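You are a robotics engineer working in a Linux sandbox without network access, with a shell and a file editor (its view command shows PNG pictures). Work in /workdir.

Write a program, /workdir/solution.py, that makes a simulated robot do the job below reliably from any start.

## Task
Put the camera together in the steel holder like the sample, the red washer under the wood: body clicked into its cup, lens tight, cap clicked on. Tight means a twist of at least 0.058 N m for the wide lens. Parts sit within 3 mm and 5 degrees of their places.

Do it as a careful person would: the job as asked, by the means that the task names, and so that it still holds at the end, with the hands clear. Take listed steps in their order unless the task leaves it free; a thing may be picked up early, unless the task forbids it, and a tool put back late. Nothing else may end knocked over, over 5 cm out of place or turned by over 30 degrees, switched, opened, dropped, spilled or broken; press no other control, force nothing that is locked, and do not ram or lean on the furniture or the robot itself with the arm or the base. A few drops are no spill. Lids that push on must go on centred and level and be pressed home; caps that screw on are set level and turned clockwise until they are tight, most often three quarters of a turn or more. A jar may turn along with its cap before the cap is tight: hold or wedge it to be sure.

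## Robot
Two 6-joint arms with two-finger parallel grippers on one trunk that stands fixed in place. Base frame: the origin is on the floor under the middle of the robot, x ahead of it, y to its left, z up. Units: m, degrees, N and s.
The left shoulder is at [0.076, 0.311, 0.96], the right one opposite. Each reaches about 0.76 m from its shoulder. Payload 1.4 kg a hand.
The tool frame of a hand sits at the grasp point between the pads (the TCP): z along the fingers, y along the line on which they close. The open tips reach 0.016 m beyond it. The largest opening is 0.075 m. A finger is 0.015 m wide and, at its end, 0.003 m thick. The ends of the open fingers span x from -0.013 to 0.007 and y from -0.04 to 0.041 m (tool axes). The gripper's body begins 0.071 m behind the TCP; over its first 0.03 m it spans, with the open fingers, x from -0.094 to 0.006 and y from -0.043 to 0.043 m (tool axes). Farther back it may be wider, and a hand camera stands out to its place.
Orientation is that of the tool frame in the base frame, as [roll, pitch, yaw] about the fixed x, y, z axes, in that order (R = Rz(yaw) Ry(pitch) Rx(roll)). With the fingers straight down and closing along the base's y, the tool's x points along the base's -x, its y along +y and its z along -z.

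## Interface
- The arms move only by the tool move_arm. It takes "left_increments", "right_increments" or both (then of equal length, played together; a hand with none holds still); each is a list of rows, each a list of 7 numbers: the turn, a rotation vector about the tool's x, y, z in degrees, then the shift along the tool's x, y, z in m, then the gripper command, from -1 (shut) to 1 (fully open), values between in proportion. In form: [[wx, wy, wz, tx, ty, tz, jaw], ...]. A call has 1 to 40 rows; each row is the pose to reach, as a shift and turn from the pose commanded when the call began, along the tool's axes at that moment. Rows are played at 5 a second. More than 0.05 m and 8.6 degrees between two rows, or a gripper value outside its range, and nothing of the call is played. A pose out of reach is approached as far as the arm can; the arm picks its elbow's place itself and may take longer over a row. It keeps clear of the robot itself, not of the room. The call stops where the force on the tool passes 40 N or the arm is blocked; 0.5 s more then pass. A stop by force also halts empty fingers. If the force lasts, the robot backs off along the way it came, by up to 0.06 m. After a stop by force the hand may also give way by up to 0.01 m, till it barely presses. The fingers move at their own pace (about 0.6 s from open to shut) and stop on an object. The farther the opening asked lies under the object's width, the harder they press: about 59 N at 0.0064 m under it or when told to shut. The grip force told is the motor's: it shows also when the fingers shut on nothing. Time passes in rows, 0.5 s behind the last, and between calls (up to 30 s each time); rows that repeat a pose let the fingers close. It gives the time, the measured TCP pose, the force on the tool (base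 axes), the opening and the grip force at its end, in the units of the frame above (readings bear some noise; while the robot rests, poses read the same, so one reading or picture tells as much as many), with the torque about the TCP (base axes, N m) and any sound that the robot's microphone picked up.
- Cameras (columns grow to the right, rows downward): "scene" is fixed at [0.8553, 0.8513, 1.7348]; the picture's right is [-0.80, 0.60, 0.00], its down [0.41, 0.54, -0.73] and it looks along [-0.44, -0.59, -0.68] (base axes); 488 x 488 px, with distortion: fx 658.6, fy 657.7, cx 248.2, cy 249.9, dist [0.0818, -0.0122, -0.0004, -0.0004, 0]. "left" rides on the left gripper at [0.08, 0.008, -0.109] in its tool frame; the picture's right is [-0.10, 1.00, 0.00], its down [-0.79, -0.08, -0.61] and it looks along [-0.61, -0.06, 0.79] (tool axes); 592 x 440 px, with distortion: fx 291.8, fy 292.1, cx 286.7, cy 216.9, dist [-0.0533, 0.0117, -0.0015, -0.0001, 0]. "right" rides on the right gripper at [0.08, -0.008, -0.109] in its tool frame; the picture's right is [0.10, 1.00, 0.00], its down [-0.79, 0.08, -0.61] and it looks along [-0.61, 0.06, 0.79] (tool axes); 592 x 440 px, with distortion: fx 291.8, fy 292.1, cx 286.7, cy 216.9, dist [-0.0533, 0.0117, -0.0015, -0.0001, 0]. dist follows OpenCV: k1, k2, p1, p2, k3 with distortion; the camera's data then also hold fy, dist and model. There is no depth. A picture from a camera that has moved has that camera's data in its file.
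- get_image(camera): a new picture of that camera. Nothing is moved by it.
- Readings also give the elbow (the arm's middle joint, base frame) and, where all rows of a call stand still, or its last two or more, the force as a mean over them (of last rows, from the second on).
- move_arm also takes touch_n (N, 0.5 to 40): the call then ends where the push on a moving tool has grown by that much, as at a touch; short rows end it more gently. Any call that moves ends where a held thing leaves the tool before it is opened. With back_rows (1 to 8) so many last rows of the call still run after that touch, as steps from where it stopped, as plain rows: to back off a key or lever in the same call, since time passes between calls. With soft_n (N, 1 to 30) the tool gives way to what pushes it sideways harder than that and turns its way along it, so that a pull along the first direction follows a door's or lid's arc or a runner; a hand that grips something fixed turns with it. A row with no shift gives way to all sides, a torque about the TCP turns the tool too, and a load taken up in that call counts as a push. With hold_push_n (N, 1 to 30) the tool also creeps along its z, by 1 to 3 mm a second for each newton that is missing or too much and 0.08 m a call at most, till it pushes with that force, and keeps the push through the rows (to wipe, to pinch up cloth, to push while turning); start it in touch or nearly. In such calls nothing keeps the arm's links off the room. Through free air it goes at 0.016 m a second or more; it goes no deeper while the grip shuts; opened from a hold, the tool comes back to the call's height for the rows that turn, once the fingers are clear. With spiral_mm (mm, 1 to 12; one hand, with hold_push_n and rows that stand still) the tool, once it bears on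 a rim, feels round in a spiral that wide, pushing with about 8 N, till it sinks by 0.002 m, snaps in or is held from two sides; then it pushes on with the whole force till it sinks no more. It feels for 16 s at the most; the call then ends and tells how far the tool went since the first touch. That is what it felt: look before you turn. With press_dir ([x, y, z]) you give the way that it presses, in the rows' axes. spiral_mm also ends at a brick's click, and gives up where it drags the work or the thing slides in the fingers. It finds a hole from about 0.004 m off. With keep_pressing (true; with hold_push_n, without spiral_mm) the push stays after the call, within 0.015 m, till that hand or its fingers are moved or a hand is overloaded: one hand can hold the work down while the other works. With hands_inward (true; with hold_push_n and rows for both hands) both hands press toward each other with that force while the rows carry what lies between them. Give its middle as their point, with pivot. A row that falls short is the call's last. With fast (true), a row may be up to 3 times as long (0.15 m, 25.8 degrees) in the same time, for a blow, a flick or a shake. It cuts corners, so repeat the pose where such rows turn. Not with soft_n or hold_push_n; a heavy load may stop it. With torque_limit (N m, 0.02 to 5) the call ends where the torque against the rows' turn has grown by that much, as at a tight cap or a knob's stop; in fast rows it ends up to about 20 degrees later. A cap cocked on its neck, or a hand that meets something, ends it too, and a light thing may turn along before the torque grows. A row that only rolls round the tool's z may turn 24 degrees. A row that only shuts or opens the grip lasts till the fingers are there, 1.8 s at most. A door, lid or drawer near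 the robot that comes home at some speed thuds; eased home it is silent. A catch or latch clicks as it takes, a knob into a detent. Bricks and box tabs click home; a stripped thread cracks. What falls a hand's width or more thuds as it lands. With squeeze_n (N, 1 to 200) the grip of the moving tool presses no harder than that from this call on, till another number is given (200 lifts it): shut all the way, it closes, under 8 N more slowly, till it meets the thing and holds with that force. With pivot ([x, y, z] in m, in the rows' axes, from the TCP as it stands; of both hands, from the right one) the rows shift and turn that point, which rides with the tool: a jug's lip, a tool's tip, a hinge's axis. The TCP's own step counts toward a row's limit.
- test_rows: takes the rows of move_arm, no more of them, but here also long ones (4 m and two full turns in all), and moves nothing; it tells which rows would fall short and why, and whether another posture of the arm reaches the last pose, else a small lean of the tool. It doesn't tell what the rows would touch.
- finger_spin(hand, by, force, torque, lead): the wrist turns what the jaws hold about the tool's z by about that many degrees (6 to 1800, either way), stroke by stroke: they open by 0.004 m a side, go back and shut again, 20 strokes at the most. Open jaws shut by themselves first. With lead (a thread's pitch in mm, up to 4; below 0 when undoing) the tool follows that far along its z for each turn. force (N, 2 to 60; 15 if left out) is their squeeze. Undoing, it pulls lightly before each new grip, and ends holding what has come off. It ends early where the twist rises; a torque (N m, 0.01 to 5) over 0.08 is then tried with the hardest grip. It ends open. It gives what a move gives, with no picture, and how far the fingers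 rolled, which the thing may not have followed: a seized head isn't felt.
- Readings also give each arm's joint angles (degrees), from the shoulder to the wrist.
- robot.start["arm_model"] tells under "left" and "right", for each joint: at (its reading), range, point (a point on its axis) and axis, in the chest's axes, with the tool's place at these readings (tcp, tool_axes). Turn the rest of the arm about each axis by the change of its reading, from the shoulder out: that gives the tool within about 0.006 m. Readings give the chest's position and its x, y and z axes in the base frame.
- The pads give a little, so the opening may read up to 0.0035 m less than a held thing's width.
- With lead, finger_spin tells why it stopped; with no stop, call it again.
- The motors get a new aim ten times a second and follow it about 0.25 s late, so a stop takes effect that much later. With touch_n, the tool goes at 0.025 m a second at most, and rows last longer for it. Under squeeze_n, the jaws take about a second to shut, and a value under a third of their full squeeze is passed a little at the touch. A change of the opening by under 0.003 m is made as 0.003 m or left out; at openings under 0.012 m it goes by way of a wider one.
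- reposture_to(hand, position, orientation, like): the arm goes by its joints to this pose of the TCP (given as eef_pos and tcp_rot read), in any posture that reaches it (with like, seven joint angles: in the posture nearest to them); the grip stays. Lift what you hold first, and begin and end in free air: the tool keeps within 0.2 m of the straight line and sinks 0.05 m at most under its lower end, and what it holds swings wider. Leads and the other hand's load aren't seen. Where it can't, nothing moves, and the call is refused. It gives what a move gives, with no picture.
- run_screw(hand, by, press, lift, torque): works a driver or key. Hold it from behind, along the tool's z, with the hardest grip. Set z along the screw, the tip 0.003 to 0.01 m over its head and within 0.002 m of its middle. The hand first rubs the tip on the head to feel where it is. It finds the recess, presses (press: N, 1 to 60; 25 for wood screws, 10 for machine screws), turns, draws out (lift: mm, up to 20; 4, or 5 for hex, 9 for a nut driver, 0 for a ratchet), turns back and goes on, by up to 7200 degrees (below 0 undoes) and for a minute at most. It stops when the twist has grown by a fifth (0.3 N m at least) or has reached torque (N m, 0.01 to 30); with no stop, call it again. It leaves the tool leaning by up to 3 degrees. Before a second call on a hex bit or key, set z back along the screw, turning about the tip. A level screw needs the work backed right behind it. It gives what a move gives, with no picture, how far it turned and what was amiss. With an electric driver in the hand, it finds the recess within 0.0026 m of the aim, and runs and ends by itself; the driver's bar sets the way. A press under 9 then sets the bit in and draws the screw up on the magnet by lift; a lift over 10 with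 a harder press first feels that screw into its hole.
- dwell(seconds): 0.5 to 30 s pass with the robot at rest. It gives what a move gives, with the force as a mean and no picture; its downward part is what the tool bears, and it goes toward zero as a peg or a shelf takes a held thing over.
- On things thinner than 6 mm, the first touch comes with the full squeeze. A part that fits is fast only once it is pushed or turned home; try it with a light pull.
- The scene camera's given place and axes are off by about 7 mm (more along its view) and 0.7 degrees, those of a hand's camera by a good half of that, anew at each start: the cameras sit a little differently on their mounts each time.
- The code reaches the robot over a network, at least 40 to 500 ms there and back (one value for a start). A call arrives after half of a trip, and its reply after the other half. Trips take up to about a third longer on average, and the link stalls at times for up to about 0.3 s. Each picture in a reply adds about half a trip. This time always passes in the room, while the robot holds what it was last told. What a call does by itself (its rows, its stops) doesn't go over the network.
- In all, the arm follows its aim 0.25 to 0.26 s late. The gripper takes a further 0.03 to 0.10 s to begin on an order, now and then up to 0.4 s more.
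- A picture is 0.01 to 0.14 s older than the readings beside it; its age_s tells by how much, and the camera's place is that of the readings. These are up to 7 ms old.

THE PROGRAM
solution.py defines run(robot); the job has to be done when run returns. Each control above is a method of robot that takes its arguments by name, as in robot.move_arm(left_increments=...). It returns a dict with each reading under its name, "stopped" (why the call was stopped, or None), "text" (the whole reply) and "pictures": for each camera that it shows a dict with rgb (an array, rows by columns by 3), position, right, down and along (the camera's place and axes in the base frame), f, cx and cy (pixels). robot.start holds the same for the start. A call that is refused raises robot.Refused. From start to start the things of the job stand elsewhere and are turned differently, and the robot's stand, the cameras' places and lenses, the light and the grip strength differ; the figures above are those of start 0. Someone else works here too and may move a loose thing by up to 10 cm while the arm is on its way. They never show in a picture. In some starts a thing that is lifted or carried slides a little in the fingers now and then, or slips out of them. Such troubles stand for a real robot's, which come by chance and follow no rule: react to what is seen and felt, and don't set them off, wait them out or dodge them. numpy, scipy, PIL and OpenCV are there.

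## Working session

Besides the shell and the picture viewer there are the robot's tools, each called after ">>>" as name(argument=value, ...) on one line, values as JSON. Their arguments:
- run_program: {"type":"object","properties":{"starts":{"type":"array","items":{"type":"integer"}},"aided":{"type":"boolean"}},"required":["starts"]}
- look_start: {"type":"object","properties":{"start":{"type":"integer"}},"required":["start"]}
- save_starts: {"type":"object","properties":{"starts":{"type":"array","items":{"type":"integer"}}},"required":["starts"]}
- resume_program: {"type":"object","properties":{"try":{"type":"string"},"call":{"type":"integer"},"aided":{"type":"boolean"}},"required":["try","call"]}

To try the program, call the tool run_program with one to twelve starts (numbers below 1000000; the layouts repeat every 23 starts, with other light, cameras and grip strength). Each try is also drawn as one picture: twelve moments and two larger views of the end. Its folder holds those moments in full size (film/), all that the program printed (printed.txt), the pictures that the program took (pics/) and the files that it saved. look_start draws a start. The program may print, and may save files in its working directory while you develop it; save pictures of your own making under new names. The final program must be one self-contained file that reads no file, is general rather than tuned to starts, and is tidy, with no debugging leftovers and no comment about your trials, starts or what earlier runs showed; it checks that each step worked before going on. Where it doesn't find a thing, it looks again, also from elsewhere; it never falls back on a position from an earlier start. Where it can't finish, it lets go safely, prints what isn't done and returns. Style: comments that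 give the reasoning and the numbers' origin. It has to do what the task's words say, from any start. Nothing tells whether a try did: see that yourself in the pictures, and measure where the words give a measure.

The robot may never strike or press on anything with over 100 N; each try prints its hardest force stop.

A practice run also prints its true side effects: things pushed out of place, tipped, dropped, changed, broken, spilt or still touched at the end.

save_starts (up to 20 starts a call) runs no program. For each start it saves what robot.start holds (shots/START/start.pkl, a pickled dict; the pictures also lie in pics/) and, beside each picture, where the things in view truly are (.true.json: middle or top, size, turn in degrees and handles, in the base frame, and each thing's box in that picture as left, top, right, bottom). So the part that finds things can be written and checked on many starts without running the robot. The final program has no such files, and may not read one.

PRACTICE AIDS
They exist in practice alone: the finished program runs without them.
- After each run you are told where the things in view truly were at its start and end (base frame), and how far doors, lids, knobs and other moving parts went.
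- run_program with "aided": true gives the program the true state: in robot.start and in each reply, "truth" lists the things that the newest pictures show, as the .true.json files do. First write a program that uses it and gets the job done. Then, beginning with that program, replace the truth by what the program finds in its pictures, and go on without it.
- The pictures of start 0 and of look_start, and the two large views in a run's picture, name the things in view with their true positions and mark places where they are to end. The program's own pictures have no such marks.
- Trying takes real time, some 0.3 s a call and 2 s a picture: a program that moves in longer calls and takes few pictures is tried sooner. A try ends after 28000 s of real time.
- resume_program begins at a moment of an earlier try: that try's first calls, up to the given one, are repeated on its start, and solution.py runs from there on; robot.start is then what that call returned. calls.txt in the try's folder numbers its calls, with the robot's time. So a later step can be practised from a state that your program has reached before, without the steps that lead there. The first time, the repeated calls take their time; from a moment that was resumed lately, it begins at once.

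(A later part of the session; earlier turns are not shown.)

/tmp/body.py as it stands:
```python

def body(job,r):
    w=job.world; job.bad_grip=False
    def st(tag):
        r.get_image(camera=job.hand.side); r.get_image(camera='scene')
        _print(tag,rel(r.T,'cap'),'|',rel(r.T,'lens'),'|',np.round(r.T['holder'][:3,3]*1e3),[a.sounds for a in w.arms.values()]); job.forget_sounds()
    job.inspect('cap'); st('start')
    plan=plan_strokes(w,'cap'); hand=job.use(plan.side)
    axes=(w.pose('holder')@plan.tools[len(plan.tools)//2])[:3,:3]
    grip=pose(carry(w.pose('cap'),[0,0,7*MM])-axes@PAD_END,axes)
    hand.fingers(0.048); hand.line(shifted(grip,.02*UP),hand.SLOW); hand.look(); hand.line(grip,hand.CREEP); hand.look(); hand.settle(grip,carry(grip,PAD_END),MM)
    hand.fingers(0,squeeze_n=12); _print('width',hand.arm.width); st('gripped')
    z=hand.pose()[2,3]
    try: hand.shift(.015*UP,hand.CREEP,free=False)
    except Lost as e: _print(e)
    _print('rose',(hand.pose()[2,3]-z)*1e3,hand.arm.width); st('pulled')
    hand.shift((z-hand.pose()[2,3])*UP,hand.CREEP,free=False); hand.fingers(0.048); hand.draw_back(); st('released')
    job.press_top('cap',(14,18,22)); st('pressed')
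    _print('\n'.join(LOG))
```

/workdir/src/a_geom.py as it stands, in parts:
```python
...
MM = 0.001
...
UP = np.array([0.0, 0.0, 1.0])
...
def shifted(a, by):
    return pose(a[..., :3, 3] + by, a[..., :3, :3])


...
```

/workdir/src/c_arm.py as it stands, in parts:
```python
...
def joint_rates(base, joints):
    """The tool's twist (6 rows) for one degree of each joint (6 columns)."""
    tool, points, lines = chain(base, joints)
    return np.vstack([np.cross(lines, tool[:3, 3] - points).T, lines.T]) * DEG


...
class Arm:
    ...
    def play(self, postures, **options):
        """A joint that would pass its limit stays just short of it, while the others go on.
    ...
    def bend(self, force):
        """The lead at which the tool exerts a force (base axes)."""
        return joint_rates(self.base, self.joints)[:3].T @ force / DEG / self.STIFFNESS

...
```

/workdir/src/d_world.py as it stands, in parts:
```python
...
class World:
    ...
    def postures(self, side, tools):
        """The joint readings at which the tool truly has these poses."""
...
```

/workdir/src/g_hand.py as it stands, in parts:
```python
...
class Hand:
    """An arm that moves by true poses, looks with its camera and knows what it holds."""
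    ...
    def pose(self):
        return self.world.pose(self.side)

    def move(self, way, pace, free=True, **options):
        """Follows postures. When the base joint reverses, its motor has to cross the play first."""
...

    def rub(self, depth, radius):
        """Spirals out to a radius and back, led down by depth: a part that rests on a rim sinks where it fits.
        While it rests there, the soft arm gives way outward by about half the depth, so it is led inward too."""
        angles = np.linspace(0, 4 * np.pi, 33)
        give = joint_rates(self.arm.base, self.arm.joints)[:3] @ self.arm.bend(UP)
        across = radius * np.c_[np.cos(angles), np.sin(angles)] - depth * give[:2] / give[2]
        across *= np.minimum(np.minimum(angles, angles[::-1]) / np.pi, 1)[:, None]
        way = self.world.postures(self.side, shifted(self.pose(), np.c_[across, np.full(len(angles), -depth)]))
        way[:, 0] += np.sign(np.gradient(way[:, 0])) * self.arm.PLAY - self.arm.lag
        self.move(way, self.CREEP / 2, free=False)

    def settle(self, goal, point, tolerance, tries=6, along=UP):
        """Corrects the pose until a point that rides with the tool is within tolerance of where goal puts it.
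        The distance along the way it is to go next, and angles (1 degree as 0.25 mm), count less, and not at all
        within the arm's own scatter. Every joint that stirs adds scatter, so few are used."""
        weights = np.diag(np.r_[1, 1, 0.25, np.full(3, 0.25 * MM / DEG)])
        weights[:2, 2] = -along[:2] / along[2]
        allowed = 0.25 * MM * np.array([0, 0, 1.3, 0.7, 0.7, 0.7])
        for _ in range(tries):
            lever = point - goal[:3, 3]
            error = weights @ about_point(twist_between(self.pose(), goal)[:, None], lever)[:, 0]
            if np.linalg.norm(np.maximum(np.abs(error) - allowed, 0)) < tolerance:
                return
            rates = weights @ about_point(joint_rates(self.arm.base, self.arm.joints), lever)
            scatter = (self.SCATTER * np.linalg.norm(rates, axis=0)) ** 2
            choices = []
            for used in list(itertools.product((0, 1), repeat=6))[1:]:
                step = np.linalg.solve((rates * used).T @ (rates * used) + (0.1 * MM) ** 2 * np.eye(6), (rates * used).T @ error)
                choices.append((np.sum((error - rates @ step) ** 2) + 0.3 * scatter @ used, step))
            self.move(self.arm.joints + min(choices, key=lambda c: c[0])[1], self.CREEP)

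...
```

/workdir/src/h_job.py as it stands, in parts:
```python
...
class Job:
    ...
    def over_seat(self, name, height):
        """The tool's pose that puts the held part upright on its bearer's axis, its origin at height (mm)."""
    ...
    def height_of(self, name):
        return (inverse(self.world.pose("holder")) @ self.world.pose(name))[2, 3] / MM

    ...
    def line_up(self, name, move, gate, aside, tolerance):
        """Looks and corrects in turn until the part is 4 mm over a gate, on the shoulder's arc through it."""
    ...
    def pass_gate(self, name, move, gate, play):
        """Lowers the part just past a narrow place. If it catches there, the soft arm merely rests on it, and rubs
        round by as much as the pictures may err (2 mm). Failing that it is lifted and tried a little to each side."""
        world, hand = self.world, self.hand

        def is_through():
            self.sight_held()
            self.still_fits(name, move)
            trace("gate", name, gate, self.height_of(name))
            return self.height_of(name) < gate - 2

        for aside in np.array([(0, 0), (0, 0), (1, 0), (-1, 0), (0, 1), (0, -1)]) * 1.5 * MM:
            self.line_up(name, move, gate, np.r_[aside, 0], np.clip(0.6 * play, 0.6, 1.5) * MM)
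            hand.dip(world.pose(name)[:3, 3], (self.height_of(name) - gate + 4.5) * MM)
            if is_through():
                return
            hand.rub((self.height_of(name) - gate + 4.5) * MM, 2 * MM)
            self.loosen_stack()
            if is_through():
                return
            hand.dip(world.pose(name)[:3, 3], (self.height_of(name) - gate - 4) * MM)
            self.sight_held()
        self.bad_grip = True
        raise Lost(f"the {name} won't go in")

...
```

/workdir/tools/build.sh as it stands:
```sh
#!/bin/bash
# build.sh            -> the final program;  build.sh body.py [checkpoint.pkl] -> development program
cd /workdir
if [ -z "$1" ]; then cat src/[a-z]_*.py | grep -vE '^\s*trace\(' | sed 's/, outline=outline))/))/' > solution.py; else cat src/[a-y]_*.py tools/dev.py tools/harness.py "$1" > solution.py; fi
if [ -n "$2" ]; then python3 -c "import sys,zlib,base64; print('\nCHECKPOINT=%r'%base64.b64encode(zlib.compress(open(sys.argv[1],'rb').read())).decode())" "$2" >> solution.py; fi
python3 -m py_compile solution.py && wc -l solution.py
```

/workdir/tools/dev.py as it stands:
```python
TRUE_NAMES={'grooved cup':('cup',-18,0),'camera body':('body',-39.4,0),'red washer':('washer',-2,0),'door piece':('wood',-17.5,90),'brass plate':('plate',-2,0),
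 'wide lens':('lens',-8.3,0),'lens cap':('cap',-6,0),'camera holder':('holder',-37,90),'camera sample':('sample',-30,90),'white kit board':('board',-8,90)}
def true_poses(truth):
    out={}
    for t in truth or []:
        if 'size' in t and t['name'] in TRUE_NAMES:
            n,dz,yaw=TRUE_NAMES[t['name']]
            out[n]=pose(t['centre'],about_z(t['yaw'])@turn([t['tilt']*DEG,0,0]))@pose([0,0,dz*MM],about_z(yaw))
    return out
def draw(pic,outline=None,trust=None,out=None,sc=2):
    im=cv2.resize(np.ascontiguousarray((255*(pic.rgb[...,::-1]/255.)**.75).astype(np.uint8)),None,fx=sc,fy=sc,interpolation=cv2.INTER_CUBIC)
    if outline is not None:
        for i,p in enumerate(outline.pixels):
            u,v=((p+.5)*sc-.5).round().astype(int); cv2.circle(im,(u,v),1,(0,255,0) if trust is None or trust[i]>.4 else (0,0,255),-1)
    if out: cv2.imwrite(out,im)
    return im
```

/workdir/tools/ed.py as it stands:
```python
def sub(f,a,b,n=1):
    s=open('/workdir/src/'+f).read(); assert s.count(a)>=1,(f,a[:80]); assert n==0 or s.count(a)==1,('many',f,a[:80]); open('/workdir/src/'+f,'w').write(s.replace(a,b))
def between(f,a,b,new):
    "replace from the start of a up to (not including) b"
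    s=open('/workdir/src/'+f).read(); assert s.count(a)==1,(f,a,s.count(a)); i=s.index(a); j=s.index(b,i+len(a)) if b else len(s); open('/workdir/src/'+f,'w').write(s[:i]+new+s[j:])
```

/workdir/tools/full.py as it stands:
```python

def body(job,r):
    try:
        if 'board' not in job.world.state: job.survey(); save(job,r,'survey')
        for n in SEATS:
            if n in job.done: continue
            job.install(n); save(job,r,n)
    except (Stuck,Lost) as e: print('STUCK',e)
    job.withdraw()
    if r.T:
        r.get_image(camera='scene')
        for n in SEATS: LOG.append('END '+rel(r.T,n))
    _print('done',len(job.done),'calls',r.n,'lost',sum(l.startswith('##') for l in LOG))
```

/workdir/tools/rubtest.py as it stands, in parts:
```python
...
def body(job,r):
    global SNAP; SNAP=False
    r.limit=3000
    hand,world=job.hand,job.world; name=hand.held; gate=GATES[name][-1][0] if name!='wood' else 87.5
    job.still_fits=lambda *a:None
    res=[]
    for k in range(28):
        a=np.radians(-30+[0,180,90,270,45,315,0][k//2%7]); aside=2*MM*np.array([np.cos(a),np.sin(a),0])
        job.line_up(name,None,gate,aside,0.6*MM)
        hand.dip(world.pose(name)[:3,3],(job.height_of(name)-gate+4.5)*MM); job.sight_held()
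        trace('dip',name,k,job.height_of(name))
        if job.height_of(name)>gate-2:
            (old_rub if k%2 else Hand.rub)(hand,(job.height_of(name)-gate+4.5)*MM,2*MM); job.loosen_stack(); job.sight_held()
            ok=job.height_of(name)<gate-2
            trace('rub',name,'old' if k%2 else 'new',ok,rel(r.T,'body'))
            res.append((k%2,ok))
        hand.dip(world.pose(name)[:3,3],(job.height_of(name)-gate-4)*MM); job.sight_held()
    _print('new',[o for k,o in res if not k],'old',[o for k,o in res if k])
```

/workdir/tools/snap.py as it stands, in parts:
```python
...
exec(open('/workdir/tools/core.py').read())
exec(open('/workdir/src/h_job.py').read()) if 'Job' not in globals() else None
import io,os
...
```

>>> resume_program(try="042_start138", call=201, aided=true)

```text
start 138: the program ran to its end; ended at 1270 s after 402 calls; force stops 0; side effects: dc washer is still touched; picture: runs/043_start138/film.png
truly, at the start (base frame, m): grooved cup middle [0.42, 0.341, 0.766], turned -3.0 degrees; red washer middle [0.44, 0.215, 0.767], turned -90.0 degrees; door piece middle [0.41, -0.232, 0.775], turned -95.0 degrees; brass plate middle [0.535, 0.22, 0.767], turned -90.0 degrees; camera body middle [0.395, 0.113, 0.772], turned -109.0 degrees; wide lens middle [0.481, 0.032, 0.766], turned -109.0 degrees; lens cap middle [0.364, -0.115, 0.762], turned 76.0 degrees; white kit board middle [0.495, 0.01, 0.766], turned -90.0 degrees; camera sample middle [0.543, -0.18, 0.788], turned -90.0 degrees; camera holder middle [0.555, 0.01, 0.795], turned -90.0 degrees; left mouse button middle [0.637, 0.419, 0.763], turned to -0.0 degrees (shut 0.0, open 2.0)
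truly, at the end (base frame, m): grooved cup middle [0.557, 0.008, 0.789], turned -54.0 degrees; red washer middle [0.562, 0.003, 0.85], turned -161.0 degrees; door piece middle [0.411, -0.233, 0.775], turned -95.0 degrees; brass plate middle [0.536, 0.219, 0.767], turned -90.0 degrees; camera body middle [0.558, 0.007, 0.823], turned 90.0 degrees; wide lens middle [0.482, 0.031, 0.766], turned -109.0 degrees; lens cap middle [0.363, -0.115, 0.761], turned 76.0 degrees; camera holder middle [0.557, 0.009, 0.795], turned -90.0 degrees; white kit board middle [0.496, 0.009, 0.766], turned -90.0 degrees; camera sample middle [0.544, -0.181, 0.788], turned -90.0 degrees; usb cable middle [0.787, 0.083, 0.755]; twist tie middle [0.794, 0.088, 0.756]; camera antenna middle [0.788, 0.15, 0.817], turned to 1.3 degrees (shut 0.0, open 90.0); usb charger middle [0.83, 0.023, 0.782], turned -163.0 degrees; big usb plug middle [0.803, 0.117, 0.754], turned -19.0 degrees; fisheye lens middle [0.801, 0.158, 0.835], turned -90.0 degrees
truly, parts that move: left mouse button turns from 0 (shut) to 2 (open) degrees: -0 at the start, -0 to -0 on the way, -0 at the end; right mouse button turns from 0 (shut) to 2 (open) degrees: -0 at the start, -0 to -0 on the way, -0 at the end; camera antenna turns from 0 (shut) to 90 (open) degrees: 1.3 at the start, 1.3 to 1.3 on the way, 1.3 at the end; left arrow key slides from 0 (shut) to 2 (open) mm: -0 at the start, -0 to -0 on the way, -0 at the end; right control key slides from 0 (shut) to 2 (open) mm: -0 at the start, -0 to -0 on the way, -0 at the end; right alt key slides from 0 (shut) to 2 (open) mm: -0 at the start, -0 to -0 on the way, -0 at the end; space key slides from 0 (shut) to 2 (open) mm: -0 at the start, -0 to -0 on the way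, -0 at the end; left alt key slides from 0 (shut) to 2 (open) mm: -0 at the start, -0 to -0 on the way, -0 at the end
new [np.False_, np.True_, np.True_, np.False_, np.False_, np.False_, np.False_, np.False_, np.True_, np.True_, np.True_, np.False_, np.False_, np.False_] old [np.False_, np.True_, np.False_, np.False_, np.False_, np.False_, np.False_, np.False_, np.False_, np.False_, np.False_, np.False_, np.False_]
```

```bash
cd /workdir; grep -E ' (dip|rub) |##' runs/043_start138/trace.txt | cut -c1-170
```

```text
209 dip washer 0 88.7 T: 4.0 -2.0 88.0 t1 y-172 E: 2.5 -1.9 88.7 t1 y-30
213 rub washer new False body 0.3 -1.0 25.6 t1 y90 T: 4.0 -4.0 89.0 t1 y-172 E: 2.9 -3.5 89.7 t1 y-30
222 dip washer 1 89.2 T: 5.0 -4.0 89.0 t1 y-172 E: 3.2 -2.9 89.2 t0 y-31
226 rub washer old False body -1.1 -2.0 25.7 t3 y90 T: 5.0 -5.1 89.0 t3 y-172 E: 4.0 -4.3 89.0 t3 y-30
239 dip washer 2 86.4 T: 0.0 -1.0 86.0 t1 y-171 E: -1.6 -0.4 86.4 t1 y-30
243 rub washer new True body 0.0 0.0 25.6 t0 y90 T: 1.0 -0.0 83.0 t1 y-171 E: -0.3 0.6 83.7 t1 y-29
256 dip washer 3 86.5 T: 0.0 0.0 86.0 t0 y-172 E: -1.6 0.6 86.5 t1 y-30
260 rub washer old True body 0.0 0.0 25.6 t0 y90 T: 0.0 -1.0 84.0 t0 y-172 E: -1.1 -0.9 84.9 t0 y-30
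270 dip washer 4 87.6 T: 2.0 -0.0 87.0 t1 y-171 E: 1.1 1.1 87.6 t1 y-30
274 rub washer new True body 0.0 0.0 25.6 t0 y90 T: 1.0 -0.0 81.0 t1 y-171 E: 0.1 0.2 81.9 t1 y-29
284 dip washer 5 87.4 T: 2.0 1.0 87.0 t1 y-170 E: 0.8 1.4 87.4 t1 y-28
288 rub washer old False body 0.3 -1.0 25.6 t1 y90 T: 4.0 -2.0 88.0 t1 y-169 E: 2.4 -0.9 88.8 t1 y-28
298 dip washer 6 88.5 T: 1.0 -3.0 88.0 t1 y-170 E: -0.6 -2.4 88.5 t1 y-29
302 rub washer new False body -0.4 -2.0 25.6 t2 y90 T: 2.0 -3.0 87.0 t1 y-170 E: -0.0 -2.5 87.4 t1 y-29
312 dip washer 7 87.9 T: 1.0 -3.0 87.0 t1 y-171 E: -0.4 -2.7 87.9 t0 y-30
316 rub washer old False body -0.4 -2.0 25.6 t2 y90 T: 3.0 -5.0 88.0 t1 y-171 E: 1.2 -3.8 88.4 t0 y-30
326 dip washer 8 88.8 T: 4.0 -3.1 88.0 t2 y-171 E: 2.7 -1.7 88.8 t2 y-30
330 rub washer new False body -0.4 -2.0 25.6 t2 y90 T: 6.0 -4.0 89.0 t1 y-170 E: 3.7 -3.1 89.3 t1 y-30
342 dip washer 9 88.6 T: 5.0 -2.1 88.0 t2 y-169 E: 2.7 -1.3 88.6 t1 y-29
346 rub washer old False body -1.4 -2.0 25.6 t2 y90 T: 5.0 -3.1 88.0 t3 y-169 E: 3.8 -2.4 88.8 t2 y-28
356 dip washer 10 88.7 T: 3.0 -4.1 88.0 t2 y-169 E: 1.8 -3.4 88.7 t1 y-28
360 rub washer new False body -0.4 -2.0 25.6 t2 y90 T: 4.0 -5.1 89.0 t2 y-169 E: 2.6 -4.7 89.2 t1 y-28
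373 dip washer 11 89.0 T: 3.0 -5.1 89.0 t2 y-168 E: 1.8 -4.1 89.0 t2 y-28
377 rub washer old False body -2.4 -4.0 26.7 t5 y90 T: 4.0 -9.1 90.0 t3 y-168 E: 3.0 -8.3 90.2 t3 y-28
390 dip washer 12 89.2 T: 4.0 -5.0 89.0 t1 y-168 E: 2.7 -4.5 89.2 t1 y-28
394 rub washer new False body -1.1 -2.0 25.7 t3 y90 T: 5.0 -5.2 88.0 t5 y-166 E: 3.5 -4.2 88.6 t3 y-27
405 dip washer 13 88.7 T: 4.0 -4.1 88.0 t2 y-166 E: 3.3 -3.2 88.7 t2 y-27
409 rub washer old False body -1.1 -2.0 25.7 t3 y90 T: 5.0 -5.1 88.0 t4 y-165 E: 3.7 -3.7 88.6 t3 y-27
419 dip washer 14 89.1 T: 5.0 -5.1 89.0 t2 y-165 E: 3.2 -4.0 89.1 t1 y-26
423 rub washer new False body -1.1 -2.0 25.7 t3 y90 T: 5.0 -5.1 89.0 t2 y-165 E: 3.6 -4.2 89.2 t1 y-26
433 dip washer 15 88.9 T: 5.0 -4.0 89.0 t1 y-165 E: 3.4 -3.2 88.9 t0 y-26
437 rub washer old False body -1.1 -2.0 25.7 t3 y90 T: 5.0 -5.1 89.0 t2 y-165 E: 3.8 -4.8 89.2 t1 y-26
449 dip washer 16 87.0 T: 1.0 -2.1 86.0 t2 y-165 E: -1.0 -1.5 87.0 t1 y-26
453 rub washer new True body 0.3 0.0 25.6 t1 y90 T: 1.0 -1.1 84.0 t2 y-164 E: 0.0 -0.8 84.4 t1 y-26
462 dip washer 17 85.3 T: 0.0 -0.1 85.0 t2 y-164 E: -1.5 0.2 85.3 t1 y-26
472 dip washer 18 86.9 T: 2.0 1.0 86.0 t1 y-164 E: 0.3 1.2 86.9 t1 y-26
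476 rub washer new True body 0.0 0.0 25.6 t0 y90 T: 0.0 -0.0 82.0 t1 y-164 E: -1.2 0.4 81.9 t1 y-26
485 dip washer 19 86.9 T: 2.0 -0.0 87.0 t1 y-164 E: 0.5 0.7 86.9 t0 y-25
489 rub washer old False body 0.3 -1.0 25.6 t1 y90 T: 2.0 -2.0 87.0 t0 y-164 E: 0.7 -1.3 87.2 t1 y-25
498 dip washer 20 87.7 T: 1.0 -3.0 87.0 t0 y-164 E: -0.8 -2.4 87.7 t0 y-25
502 rub washer new True body -0.7 -1.0 25.6 t1 y90 T: 1.0 -2.0 82.0 t1 y-164 E: -0.9 -1.5 82.5 t1 y-25
512 dip washer 21 88.3 T: 0.0 -4.0 88.0 t0 y-164 E: -1.1 -3.3 88.3 t0 y-26
516 rub washer old False body -0.7 -1.0 25.6 t1 y90 T: 2.0 -4.0 88.0 t1 y-164 E: 0.8 -4.0 88.7 t1 y-26
525 dip washer 22 88.2 T: 3.0 -1.0 88.0 t1 y-163 E: 1.7 -1.3 88.2 t2 y-25
529 rub washer new False body -0.4 -1.0 25.6 t2 y90 T: 3.0 -3.0 88.0 t1 y-163 E: 2.3 -2.3 88.1 t2 y-25
540 dip washer 23 88.6 T: 4.0 -2.0 88.0 t1 y-163 E: 2.8 -1.2 88.6 t1 y-24
544 rub washer old False body -0.4 -1.0 25.6 t2 y90 T: 5.0 -3.0 89.0 t1 y-162 E: 4.1 -2.6 89.2 t2 y-25
556 dip washer 24 88.4 T: 2.0 -4.0 88.0 t1 y-162 E: 1.0 -3.7 88.4 t0 y-24
560 rub washer new False body -0.4 -1.0 25.6 t2 y90 T: 3.0 -5.0 89.0 t0 y-162 E: 2.4 -4.5 89.1 t1 y-24
570 dip washer 25 88.9 T: 3.0 -5.0 89.0 t1 y-162 E: 1.9 -4.5 88.9 t2 y-24
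574 rub washer old False body -1.1 -2.0 25.7 t3 y90 T: 4.0 -5.0 89.0 t1 y-161 E: 3.7 -4.9 89.6 t2 y-23
583 dip washer 26 89.2 T: 4.0 -5.0 89.0 t1 y-161 E: 3.4 -4.5 89.2 t2 y-24
587 rub washer new False body -1.1 -2.0 25.7 t3 y90 T: 5.0 -5.0 89.0 t1 y-161 E: 4.2 -4.4 89.4 t2 y-24
596 dip washer 27 89.0 T: 4.0 -4.0 89.0 t1 y-161 E: 3.0 -4.1 89.0 t2 y-23
600 rub washer old False body -1.1 -2.0 25.7 t3 y90 T: 5.0 -6.1 90.0 t2 y-161 E: 4.3 -5.4 89.8 t3 y-23
```

```bash
cd /workdir; python3 - <<'E'
exec(open('/workdir/tools/ed.py').read())
between('g_hand.py','    def rub(self, depth, radius):','    def settle(','''    def rub(self, by, radius):
        """Shifts the hand by way of a spiral, out to a radius and back: a part that rests on a rim sinks where it fits.
        While it rests there, the soft arm gives way outward by half of what it is kept from sinking, and is led against that."""
        angles = np.linspace(0, 4 * np.pi, 33)
        give = joint_rates(self.arm.base, self.arm.joints)[:3] @ self.arm.bend(UP)
        spiral = radius * np.c_[np.cos(angles), np.sin(angles), 0 * angles] + by[2] * (give / give[2] - UP)
        spiral *= np.minimum(np.minimum(angles, angles[::-1]) / np.pi, 1)[:, None]
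        way = self.world.postures(self.side, shifted(self.pose(), by + spiral))
        way[:, 0] += np.sign(np.gradient(way[:, 0])) * self.arm.PLAY - self.arm.lag
        self.move(way, self.CREEP / 2, free=False)

''')
sub('h_job.py','''        for aside in np.array([(0, 0), (0, 0), (1, 0), (-1, 0), (0, 1), (0, -1)]) * 1.5 * MM:
            self.line_up(name, move, gate, np.r_[aside, 0], np.clip''','''        for aside in np.array([(0, 0, 0), (0, 0, 0), (-1, 0, 0), (0, 1, 0), (0, -1, 0), (1, 0, 0)]) * 1.5 * MM:
            self.line_up(name, move, gate, aside, np.clip''')
sub('h_job.py','''            hand.rub((self.height_of(name) - gate + 4.5) * MM, 2 * MM)
''','''            hand.rub(aside + (self.over_seat(name, gate - 4.5) @ world.state[name] - world.pose(name))[:3, 3], 2 * MM)
''')
E
python3 - <<'E'
s=open('/workdir/tools/rubtest.py').read()
s=s.replace("(old_rub if k%2 else Hand.rub)(hand,(job.height_of(name)-gate+4.5)*MM,2*MM);","hand.rub(aside*(k%2)*0.6+(job.over_seat(name, gate - 4.5) @ world.state[name] - world.pose(name))[:3, 3], 2 * MM);")
s=s.replace("'old' if k%2 else 'new'","'biased' if k%2 else 'new'").replace("res.append((k%2,ok))","res.append((k%2,int(ok)))")
open('/workdir/tools/rubtest.py','w').write(s)
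E
tools/build.sh tools/rubtest.py /tmp/ck.pkl
```

```text
2291 solution.py
```

>>> resume_program(try="042_start138", call=201, aided=true)

```text
start 138: the program ran to its end; ended at 1253 s after 383 calls; force stops 0; side effects: dc washer is still touched; picture: runs/044_start138/film.png
truly, at the start (base frame, m): grooved cup middle [0.42, 0.341, 0.766], turned -3.0 degrees; red washer middle [0.44, 0.215, 0.767], turned -90.0 degrees; door piece middle [0.41, -0.232, 0.775], turned -95.0 degrees; brass plate middle [0.535, 0.22, 0.767], turned -90.0 degrees; camera body middle [0.395, 0.113, 0.772], turned -109.0 degrees; wide lens middle [0.481, 0.032, 0.766], turned -109.0 degrees; lens cap middle [0.364, -0.115, 0.762], turned 76.0 degrees; white kit board middle [0.495, 0.01, 0.766], turned -90.0 degrees; camera sample middle [0.543, -0.18, 0.788], turned -90.0 degrees; camera holder middle [0.555, 0.01, 0.795], turned -90.0 degrees; left mouse button middle [0.637, 0.419, 0.763], turned to -0.0 degrees (shut 0.0, open 2.0)
truly, at the end (base frame, m): grooved cup middle [0.555, 0.009, 0.788], turned -54.0 degrees; red washer middle [0.558, 0.007, 0.851], turned -164.0 degrees; door piece middle [0.41, -0.232, 0.775], turned -95.0 degrees; brass plate middle [0.535, 0.22, 0.767], turned -90.0 degrees; camera body middle [0.555, 0.009, 0.823], turned 90.0 degrees; wide lens middle [0.481, 0.032, 0.766], turned -109.0 degrees; lens cap middle [0.363, -0.115, 0.762], turned 76.0 degrees; camera holder middle [0.556, 0.01, 0.795], turned -90.0 degrees; white kit board middle [0.495, 0.01, 0.766], turned -90.0 degrees; camera sample middle [0.543, -0.18, 0.788], turned -90.0 degrees; usb cable middle [0.787, 0.083, 0.755]; twist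 tie middle [0.794, 0.088, 0.756]; camera antenna middle [0.788, 0.15, 0.817], turned to 1.3 degrees (shut 0.0, open 90.0); fisheye lens middle [0.801, 0.158, 0.835], turned -90.0 degrees; focus ring middle [0.801, 0.158, 0.824], turned to 60.0 degrees (shut 0.0, open 120.0); big usb plug middle [0.803, 0.117, 0.754], turned -19.0 degrees
truly, parts that move: left mouse button turns from 0 (shut) to 2 (open) degrees: -0 at the start, -0 to -0 on the way, -0 at the end; camera antenna turns from 0 (shut) to 90 (open) degrees: 1.3 at the start, 1.3 to 1.3 on the way, 1.3 at the end; focus ring turns from 0 (shut) to 120 (open) degrees: 60 at the start, 60 to 60 on the way, 60 at the end
new [1, 1, 1, 1, 1, 0, 1, 1, 0, 1, 1, 0] old [1, 1, 1, 0, 1, 0, 0, 0, 1, 1, 1, 1, 1, 1]
```

```bash
cd /workdir; grep -E ' (dip|rub) |##' runs/044_start138/trace.txt | cut -c1-170
```

```text
212 dip washer 0 89.1 T: 4.0 -2.0 89.0 t1 y-172 E: 2.3 -1.2 89.1 t0 y-30
216 rub washer new True body 1.0 0.0 25.6 t0 y90 T: 0.0 -1.0 83.0 t0 y-172 E: -0.7 -0.5 83.2 t0 y-30
225 dip washer 1 88.6 T: 4.0 -2.0 88.0 t1 y-173 E: 2.7 -1.6 88.6 t0 y-31
229 rub washer biased True body 1.0 -1.0 25.6 t0 y90 T: 1.0 -1.1 82.0 t3 y-172 E: -0.0 -0.7 82.8 t3 y-31
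238 dip washer 2 83.7 T: -1.0 -0.1 83.0 t2 y-172 E: -2.0 0.5 83.7 t3 y-30
247 dip washer 3 86.4 T: 0.0 0.0 86.0 t0 y-172 E: -1.3 0.1 86.4 t1 y-31
251 rub washer biased True body -0.7 0.0 25.6 t1 y90 T: -1.0 -1.0 82.0 t0 y-172 E: -1.6 -0.5 82.9 t1 y-30
266 dip washer 4 87.4 T: 2.0 1.0 87.0 t1 y-172 E: 0.5 1.2 87.4 t0 y-30
270 rub washer new True body 0.0 0.0 25.6 t0 y90 T: 0.0 -0.0 81.0 t1 y-172 E: -0.6 -0.1 81.6 t0 y-30
281 dip washer 5 87.1 T: 2.0 -0.0 87.0 t1 y-171 E: 0.7 0.6 87.1 t1 y-29
285 rub washer biased True body 1.0 -1.0 25.6 t0 y90 T: 1.0 -1.0 83.0 t1 y-171 E: -0.1 -1.0 83.4 t1 y-29
298 dip washer 6 88.1 T: 1.0 -3.0 87.0 t1 y-171 E: -0.7 -2.5 88.1 t0 y-30
302 rub washer new True body 0.0 0.0 25.6 t0 y90 T: 1.0 -0.0 82.0 t1 y-171 E: -0.0 0.4 82.4 t0 y-29
311 dip washer 7 87.9 T: 1.0 -3.0 87.0 t1 y-171 E: -0.5 -2.2 87.9 t1 y-30
315 rub washer biased False body 0.3 -1.0 25.6 t1 y90 T: 1.0 -3.0 86.0 t0 y-171 E: -0.2 -2.1 87.0 t1 y-30
324 dip washer 8 88.6 T: 4.0 -1.0 88.0 t1 y-171 E: 2.0 -0.5 88.6 t1 y-30
328 rub washer new True body -0.7 -1.0 25.6 t1 y90 T: 0.0 -2.0 82.0 t1 y-170 E: -0.7 -1.5 82.5 t0 y-30
338 dip washer 9 88.5 T: 3.0 -2.0 88.0 t1 y-170 E: 2.0 -1.1 88.5 t1 y-30
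342 rub washer biased True body 0.3 -1.0 25.6 t1 y90 T: 1.0 -2.0 82.0 t1 y-170 E: 0.0 -1.5 83.0 t1 y-30
351 dip washer 10 88.5 T: 2.0 -4.0 88.0 t0 y-170 E: 0.4 -3.0 88.5 t0 y-29
355 rub washer new True body 0.3 0.0 25.6 t1 y90 T: 2.0 0.0 82.0 t0 y-169 E: 0.3 0.2 82.9 t0 y-29
365 dip washer 11 89.1 T: 3.0 -4.0 89.0 t1 y-170 E: 1.5 -2.9 89.1 t1 y-29
369 rub washer biased False body -0.4 -2.0 25.6 t2 y90 T: 2.0 -4.0 87.0 t0 y-169 E: 0.5 -2.9 87.7 t1 y-29
378 dip washer 12 88.9 T: 4.0 -4.0 88.0 t1 y-170 E: 2.1 -2.9 88.9 t1 y-30
382 rub washer new False body -0.4 -1.0 25.6 t2 y90 T: 2.0 -3.0 87.0 t1 y-170 E: 0.1 -2.3 87.1 t1 y-30
392 dip washer 13 88.8 T: 4.0 -3.0 88.0 t1 y-169 E: 2.4 -2.4 88.8 t1 y-29
396 rub washer biased False body -0.4 -2.0 25.6 t2 y90 T: 3.0 -3.1 86.0 t4 y-169 E: 1.2 -2.0 86.8 t3 y-29
402 dip washer 14 88.4 T: 4.0 -4.1 88.0 t4 y-168 E: 2.5 -2.7 88.4 t3 y-29
406 rub washer new True body 0.3 -1.0 25.6 t1 y90 T: 1.0 -2.1 82.0 t4 y-168 E: -0.4 -1.2 82.7 t3 y-28
412 dip washer 15 87.9 T: 3.0 -3.1 87.0 t3 y-168 E: 1.7 -2.6 87.9 t2 y-28
416 rub washer biased False body 0.3 -1.0 25.6 t1 y90 T: 3.0 -3.1 87.0 t3 y-168 E: 0.9 -2.5 87.5 t2 y-28
431 dip washer 16 83.3 T: -1.0 -0.1 82.0 t2 y-168 E: -2.5 0.3 83.3 t2 y-28
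441 dip washer 17 86.1 T: -1.0 -0.1 85.0 t2 y-168 E: -1.9 0.1 86.1 t2 y-28
445 rub washer biased True body 1.0 0.0 25.6 t0 y90 T: 0.0 -0.0 83.0 t1 y-168 E: -1.5 0.0 83.4 t1 y-28
454 dip washer 18 88.2 T: 3.0 -0.0 88.0 t1 y-167 E: 1.3 1.1 88.2 t1 y-27
458 rub washer new True body 0.3 -1.0 25.6 t1 y90 T: 1.0 -2.0 82.0 t1 y-167 E: -0.2 -1.2 82.2 t1 y-27
467 dip washer 19 88.1 T: 3.0 -0.0 88.0 t1 y-166 E: 1.4 0.3 88.1 t1 y-26
471 rub washer biased True body 1.0 -1.0 25.6 t0 y90 T: 1.0 -1.0 82.0 t1 y-166 E: -0.5 -0.0 83.1 t1 y-26
480 dip washer 20 87.8 T: 1.0 -3.0 87.0 t0 y-166 E: -1.0 -2.5 87.8 t0 y-26
484 rub washer new False body 0.3 -1.0 25.6 t1 y91 T: 3.0 -1.0 87.0 t0 y-166 E: 1.0 -0.5 87.2 t1 y-27
493 dip washer 21 88.1 T: 1.0 -3.0 88.0 t1 y-167 E: -0.5 -2.6 88.1 t1 y-27
497 rub washer biased True body -1.4 -2.0 25.6 t2 y91 T: 0.0 -3.0 82.0 t0 y-166 E: -1.8 -2.7 82.7 t1 y-27
507 dip washer 22 87.8 T: 3.0 -2.0 87.0 t1 y-166 E: 1.5 -0.9 87.8 t1 y-27
511 rub washer new True body 0.0 -1.0 25.6 t0 y90 T: -1.0 -1.1 80.0 t2 y-166 E: -1.1 -0.2 80.1 t1 y-27
520 dip washer 23 88.4 T: 3.0 -1.0 88.0 t1 y-165 E: 2.4 -0.5 88.4 t1 y-26
524 rub washer biased True body -1.4 0.0 25.6 t2 y90 T: 2.0 -0.0 82.0 t1 y-165 E: 1.2 0.2 82.8 t1 y-26
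534 dip washer 24 88.9 T: 2.0 -3.0 88.0 t1 y-165 E: 0.9 -2.3 88.9 t1 y-26
538 rub washer new True body 0.0 0.0 25.6 t0 y90 T: 0.0 -0.0 81.0 t1 y-165 E: -0.2 0.8 82.0 t0 y-26
550 dip washer 25 88.2 T: 1.0 -3.0 88.0 t1 y-166 E: 0.8 -1.7 88.2 t1 y-27
554 rub washer biased True body -1.7 -1.0 25.6 t1 y90 T: -1.0 -2.0 81.0 t1 y-166 E: -1.1 -1.5 81.9 t1 y-27
563 dip washer 26 88.6 T: 2.0 -3.0 88.0 t1 y-165 E: 1.8 -2.5 88.6 t1 y-27
567 rub washer new False body -1.4 -2.0 25.6 t2 y90 T: 1.0 -3.1 87.0 t2 y-165 E: 0.2 -2.6 87.2 t2 y-27
577 dip washer 27 88.9 T: 3.0 -3.0 88.0 t0 y-164 E: 2.4 -2.5 88.9 t1 y-26
581 rub washer biased True body -0.7 -1.0 25.6 t1 y90 T: 0.0 -2.0 82.0 t0 y-164 E: -0.2 -1.3 82.4 t0 y-25
```

```bash
cd /workdir
tools/build.sh tools/full.py
```

```text
2277 solution.py
```

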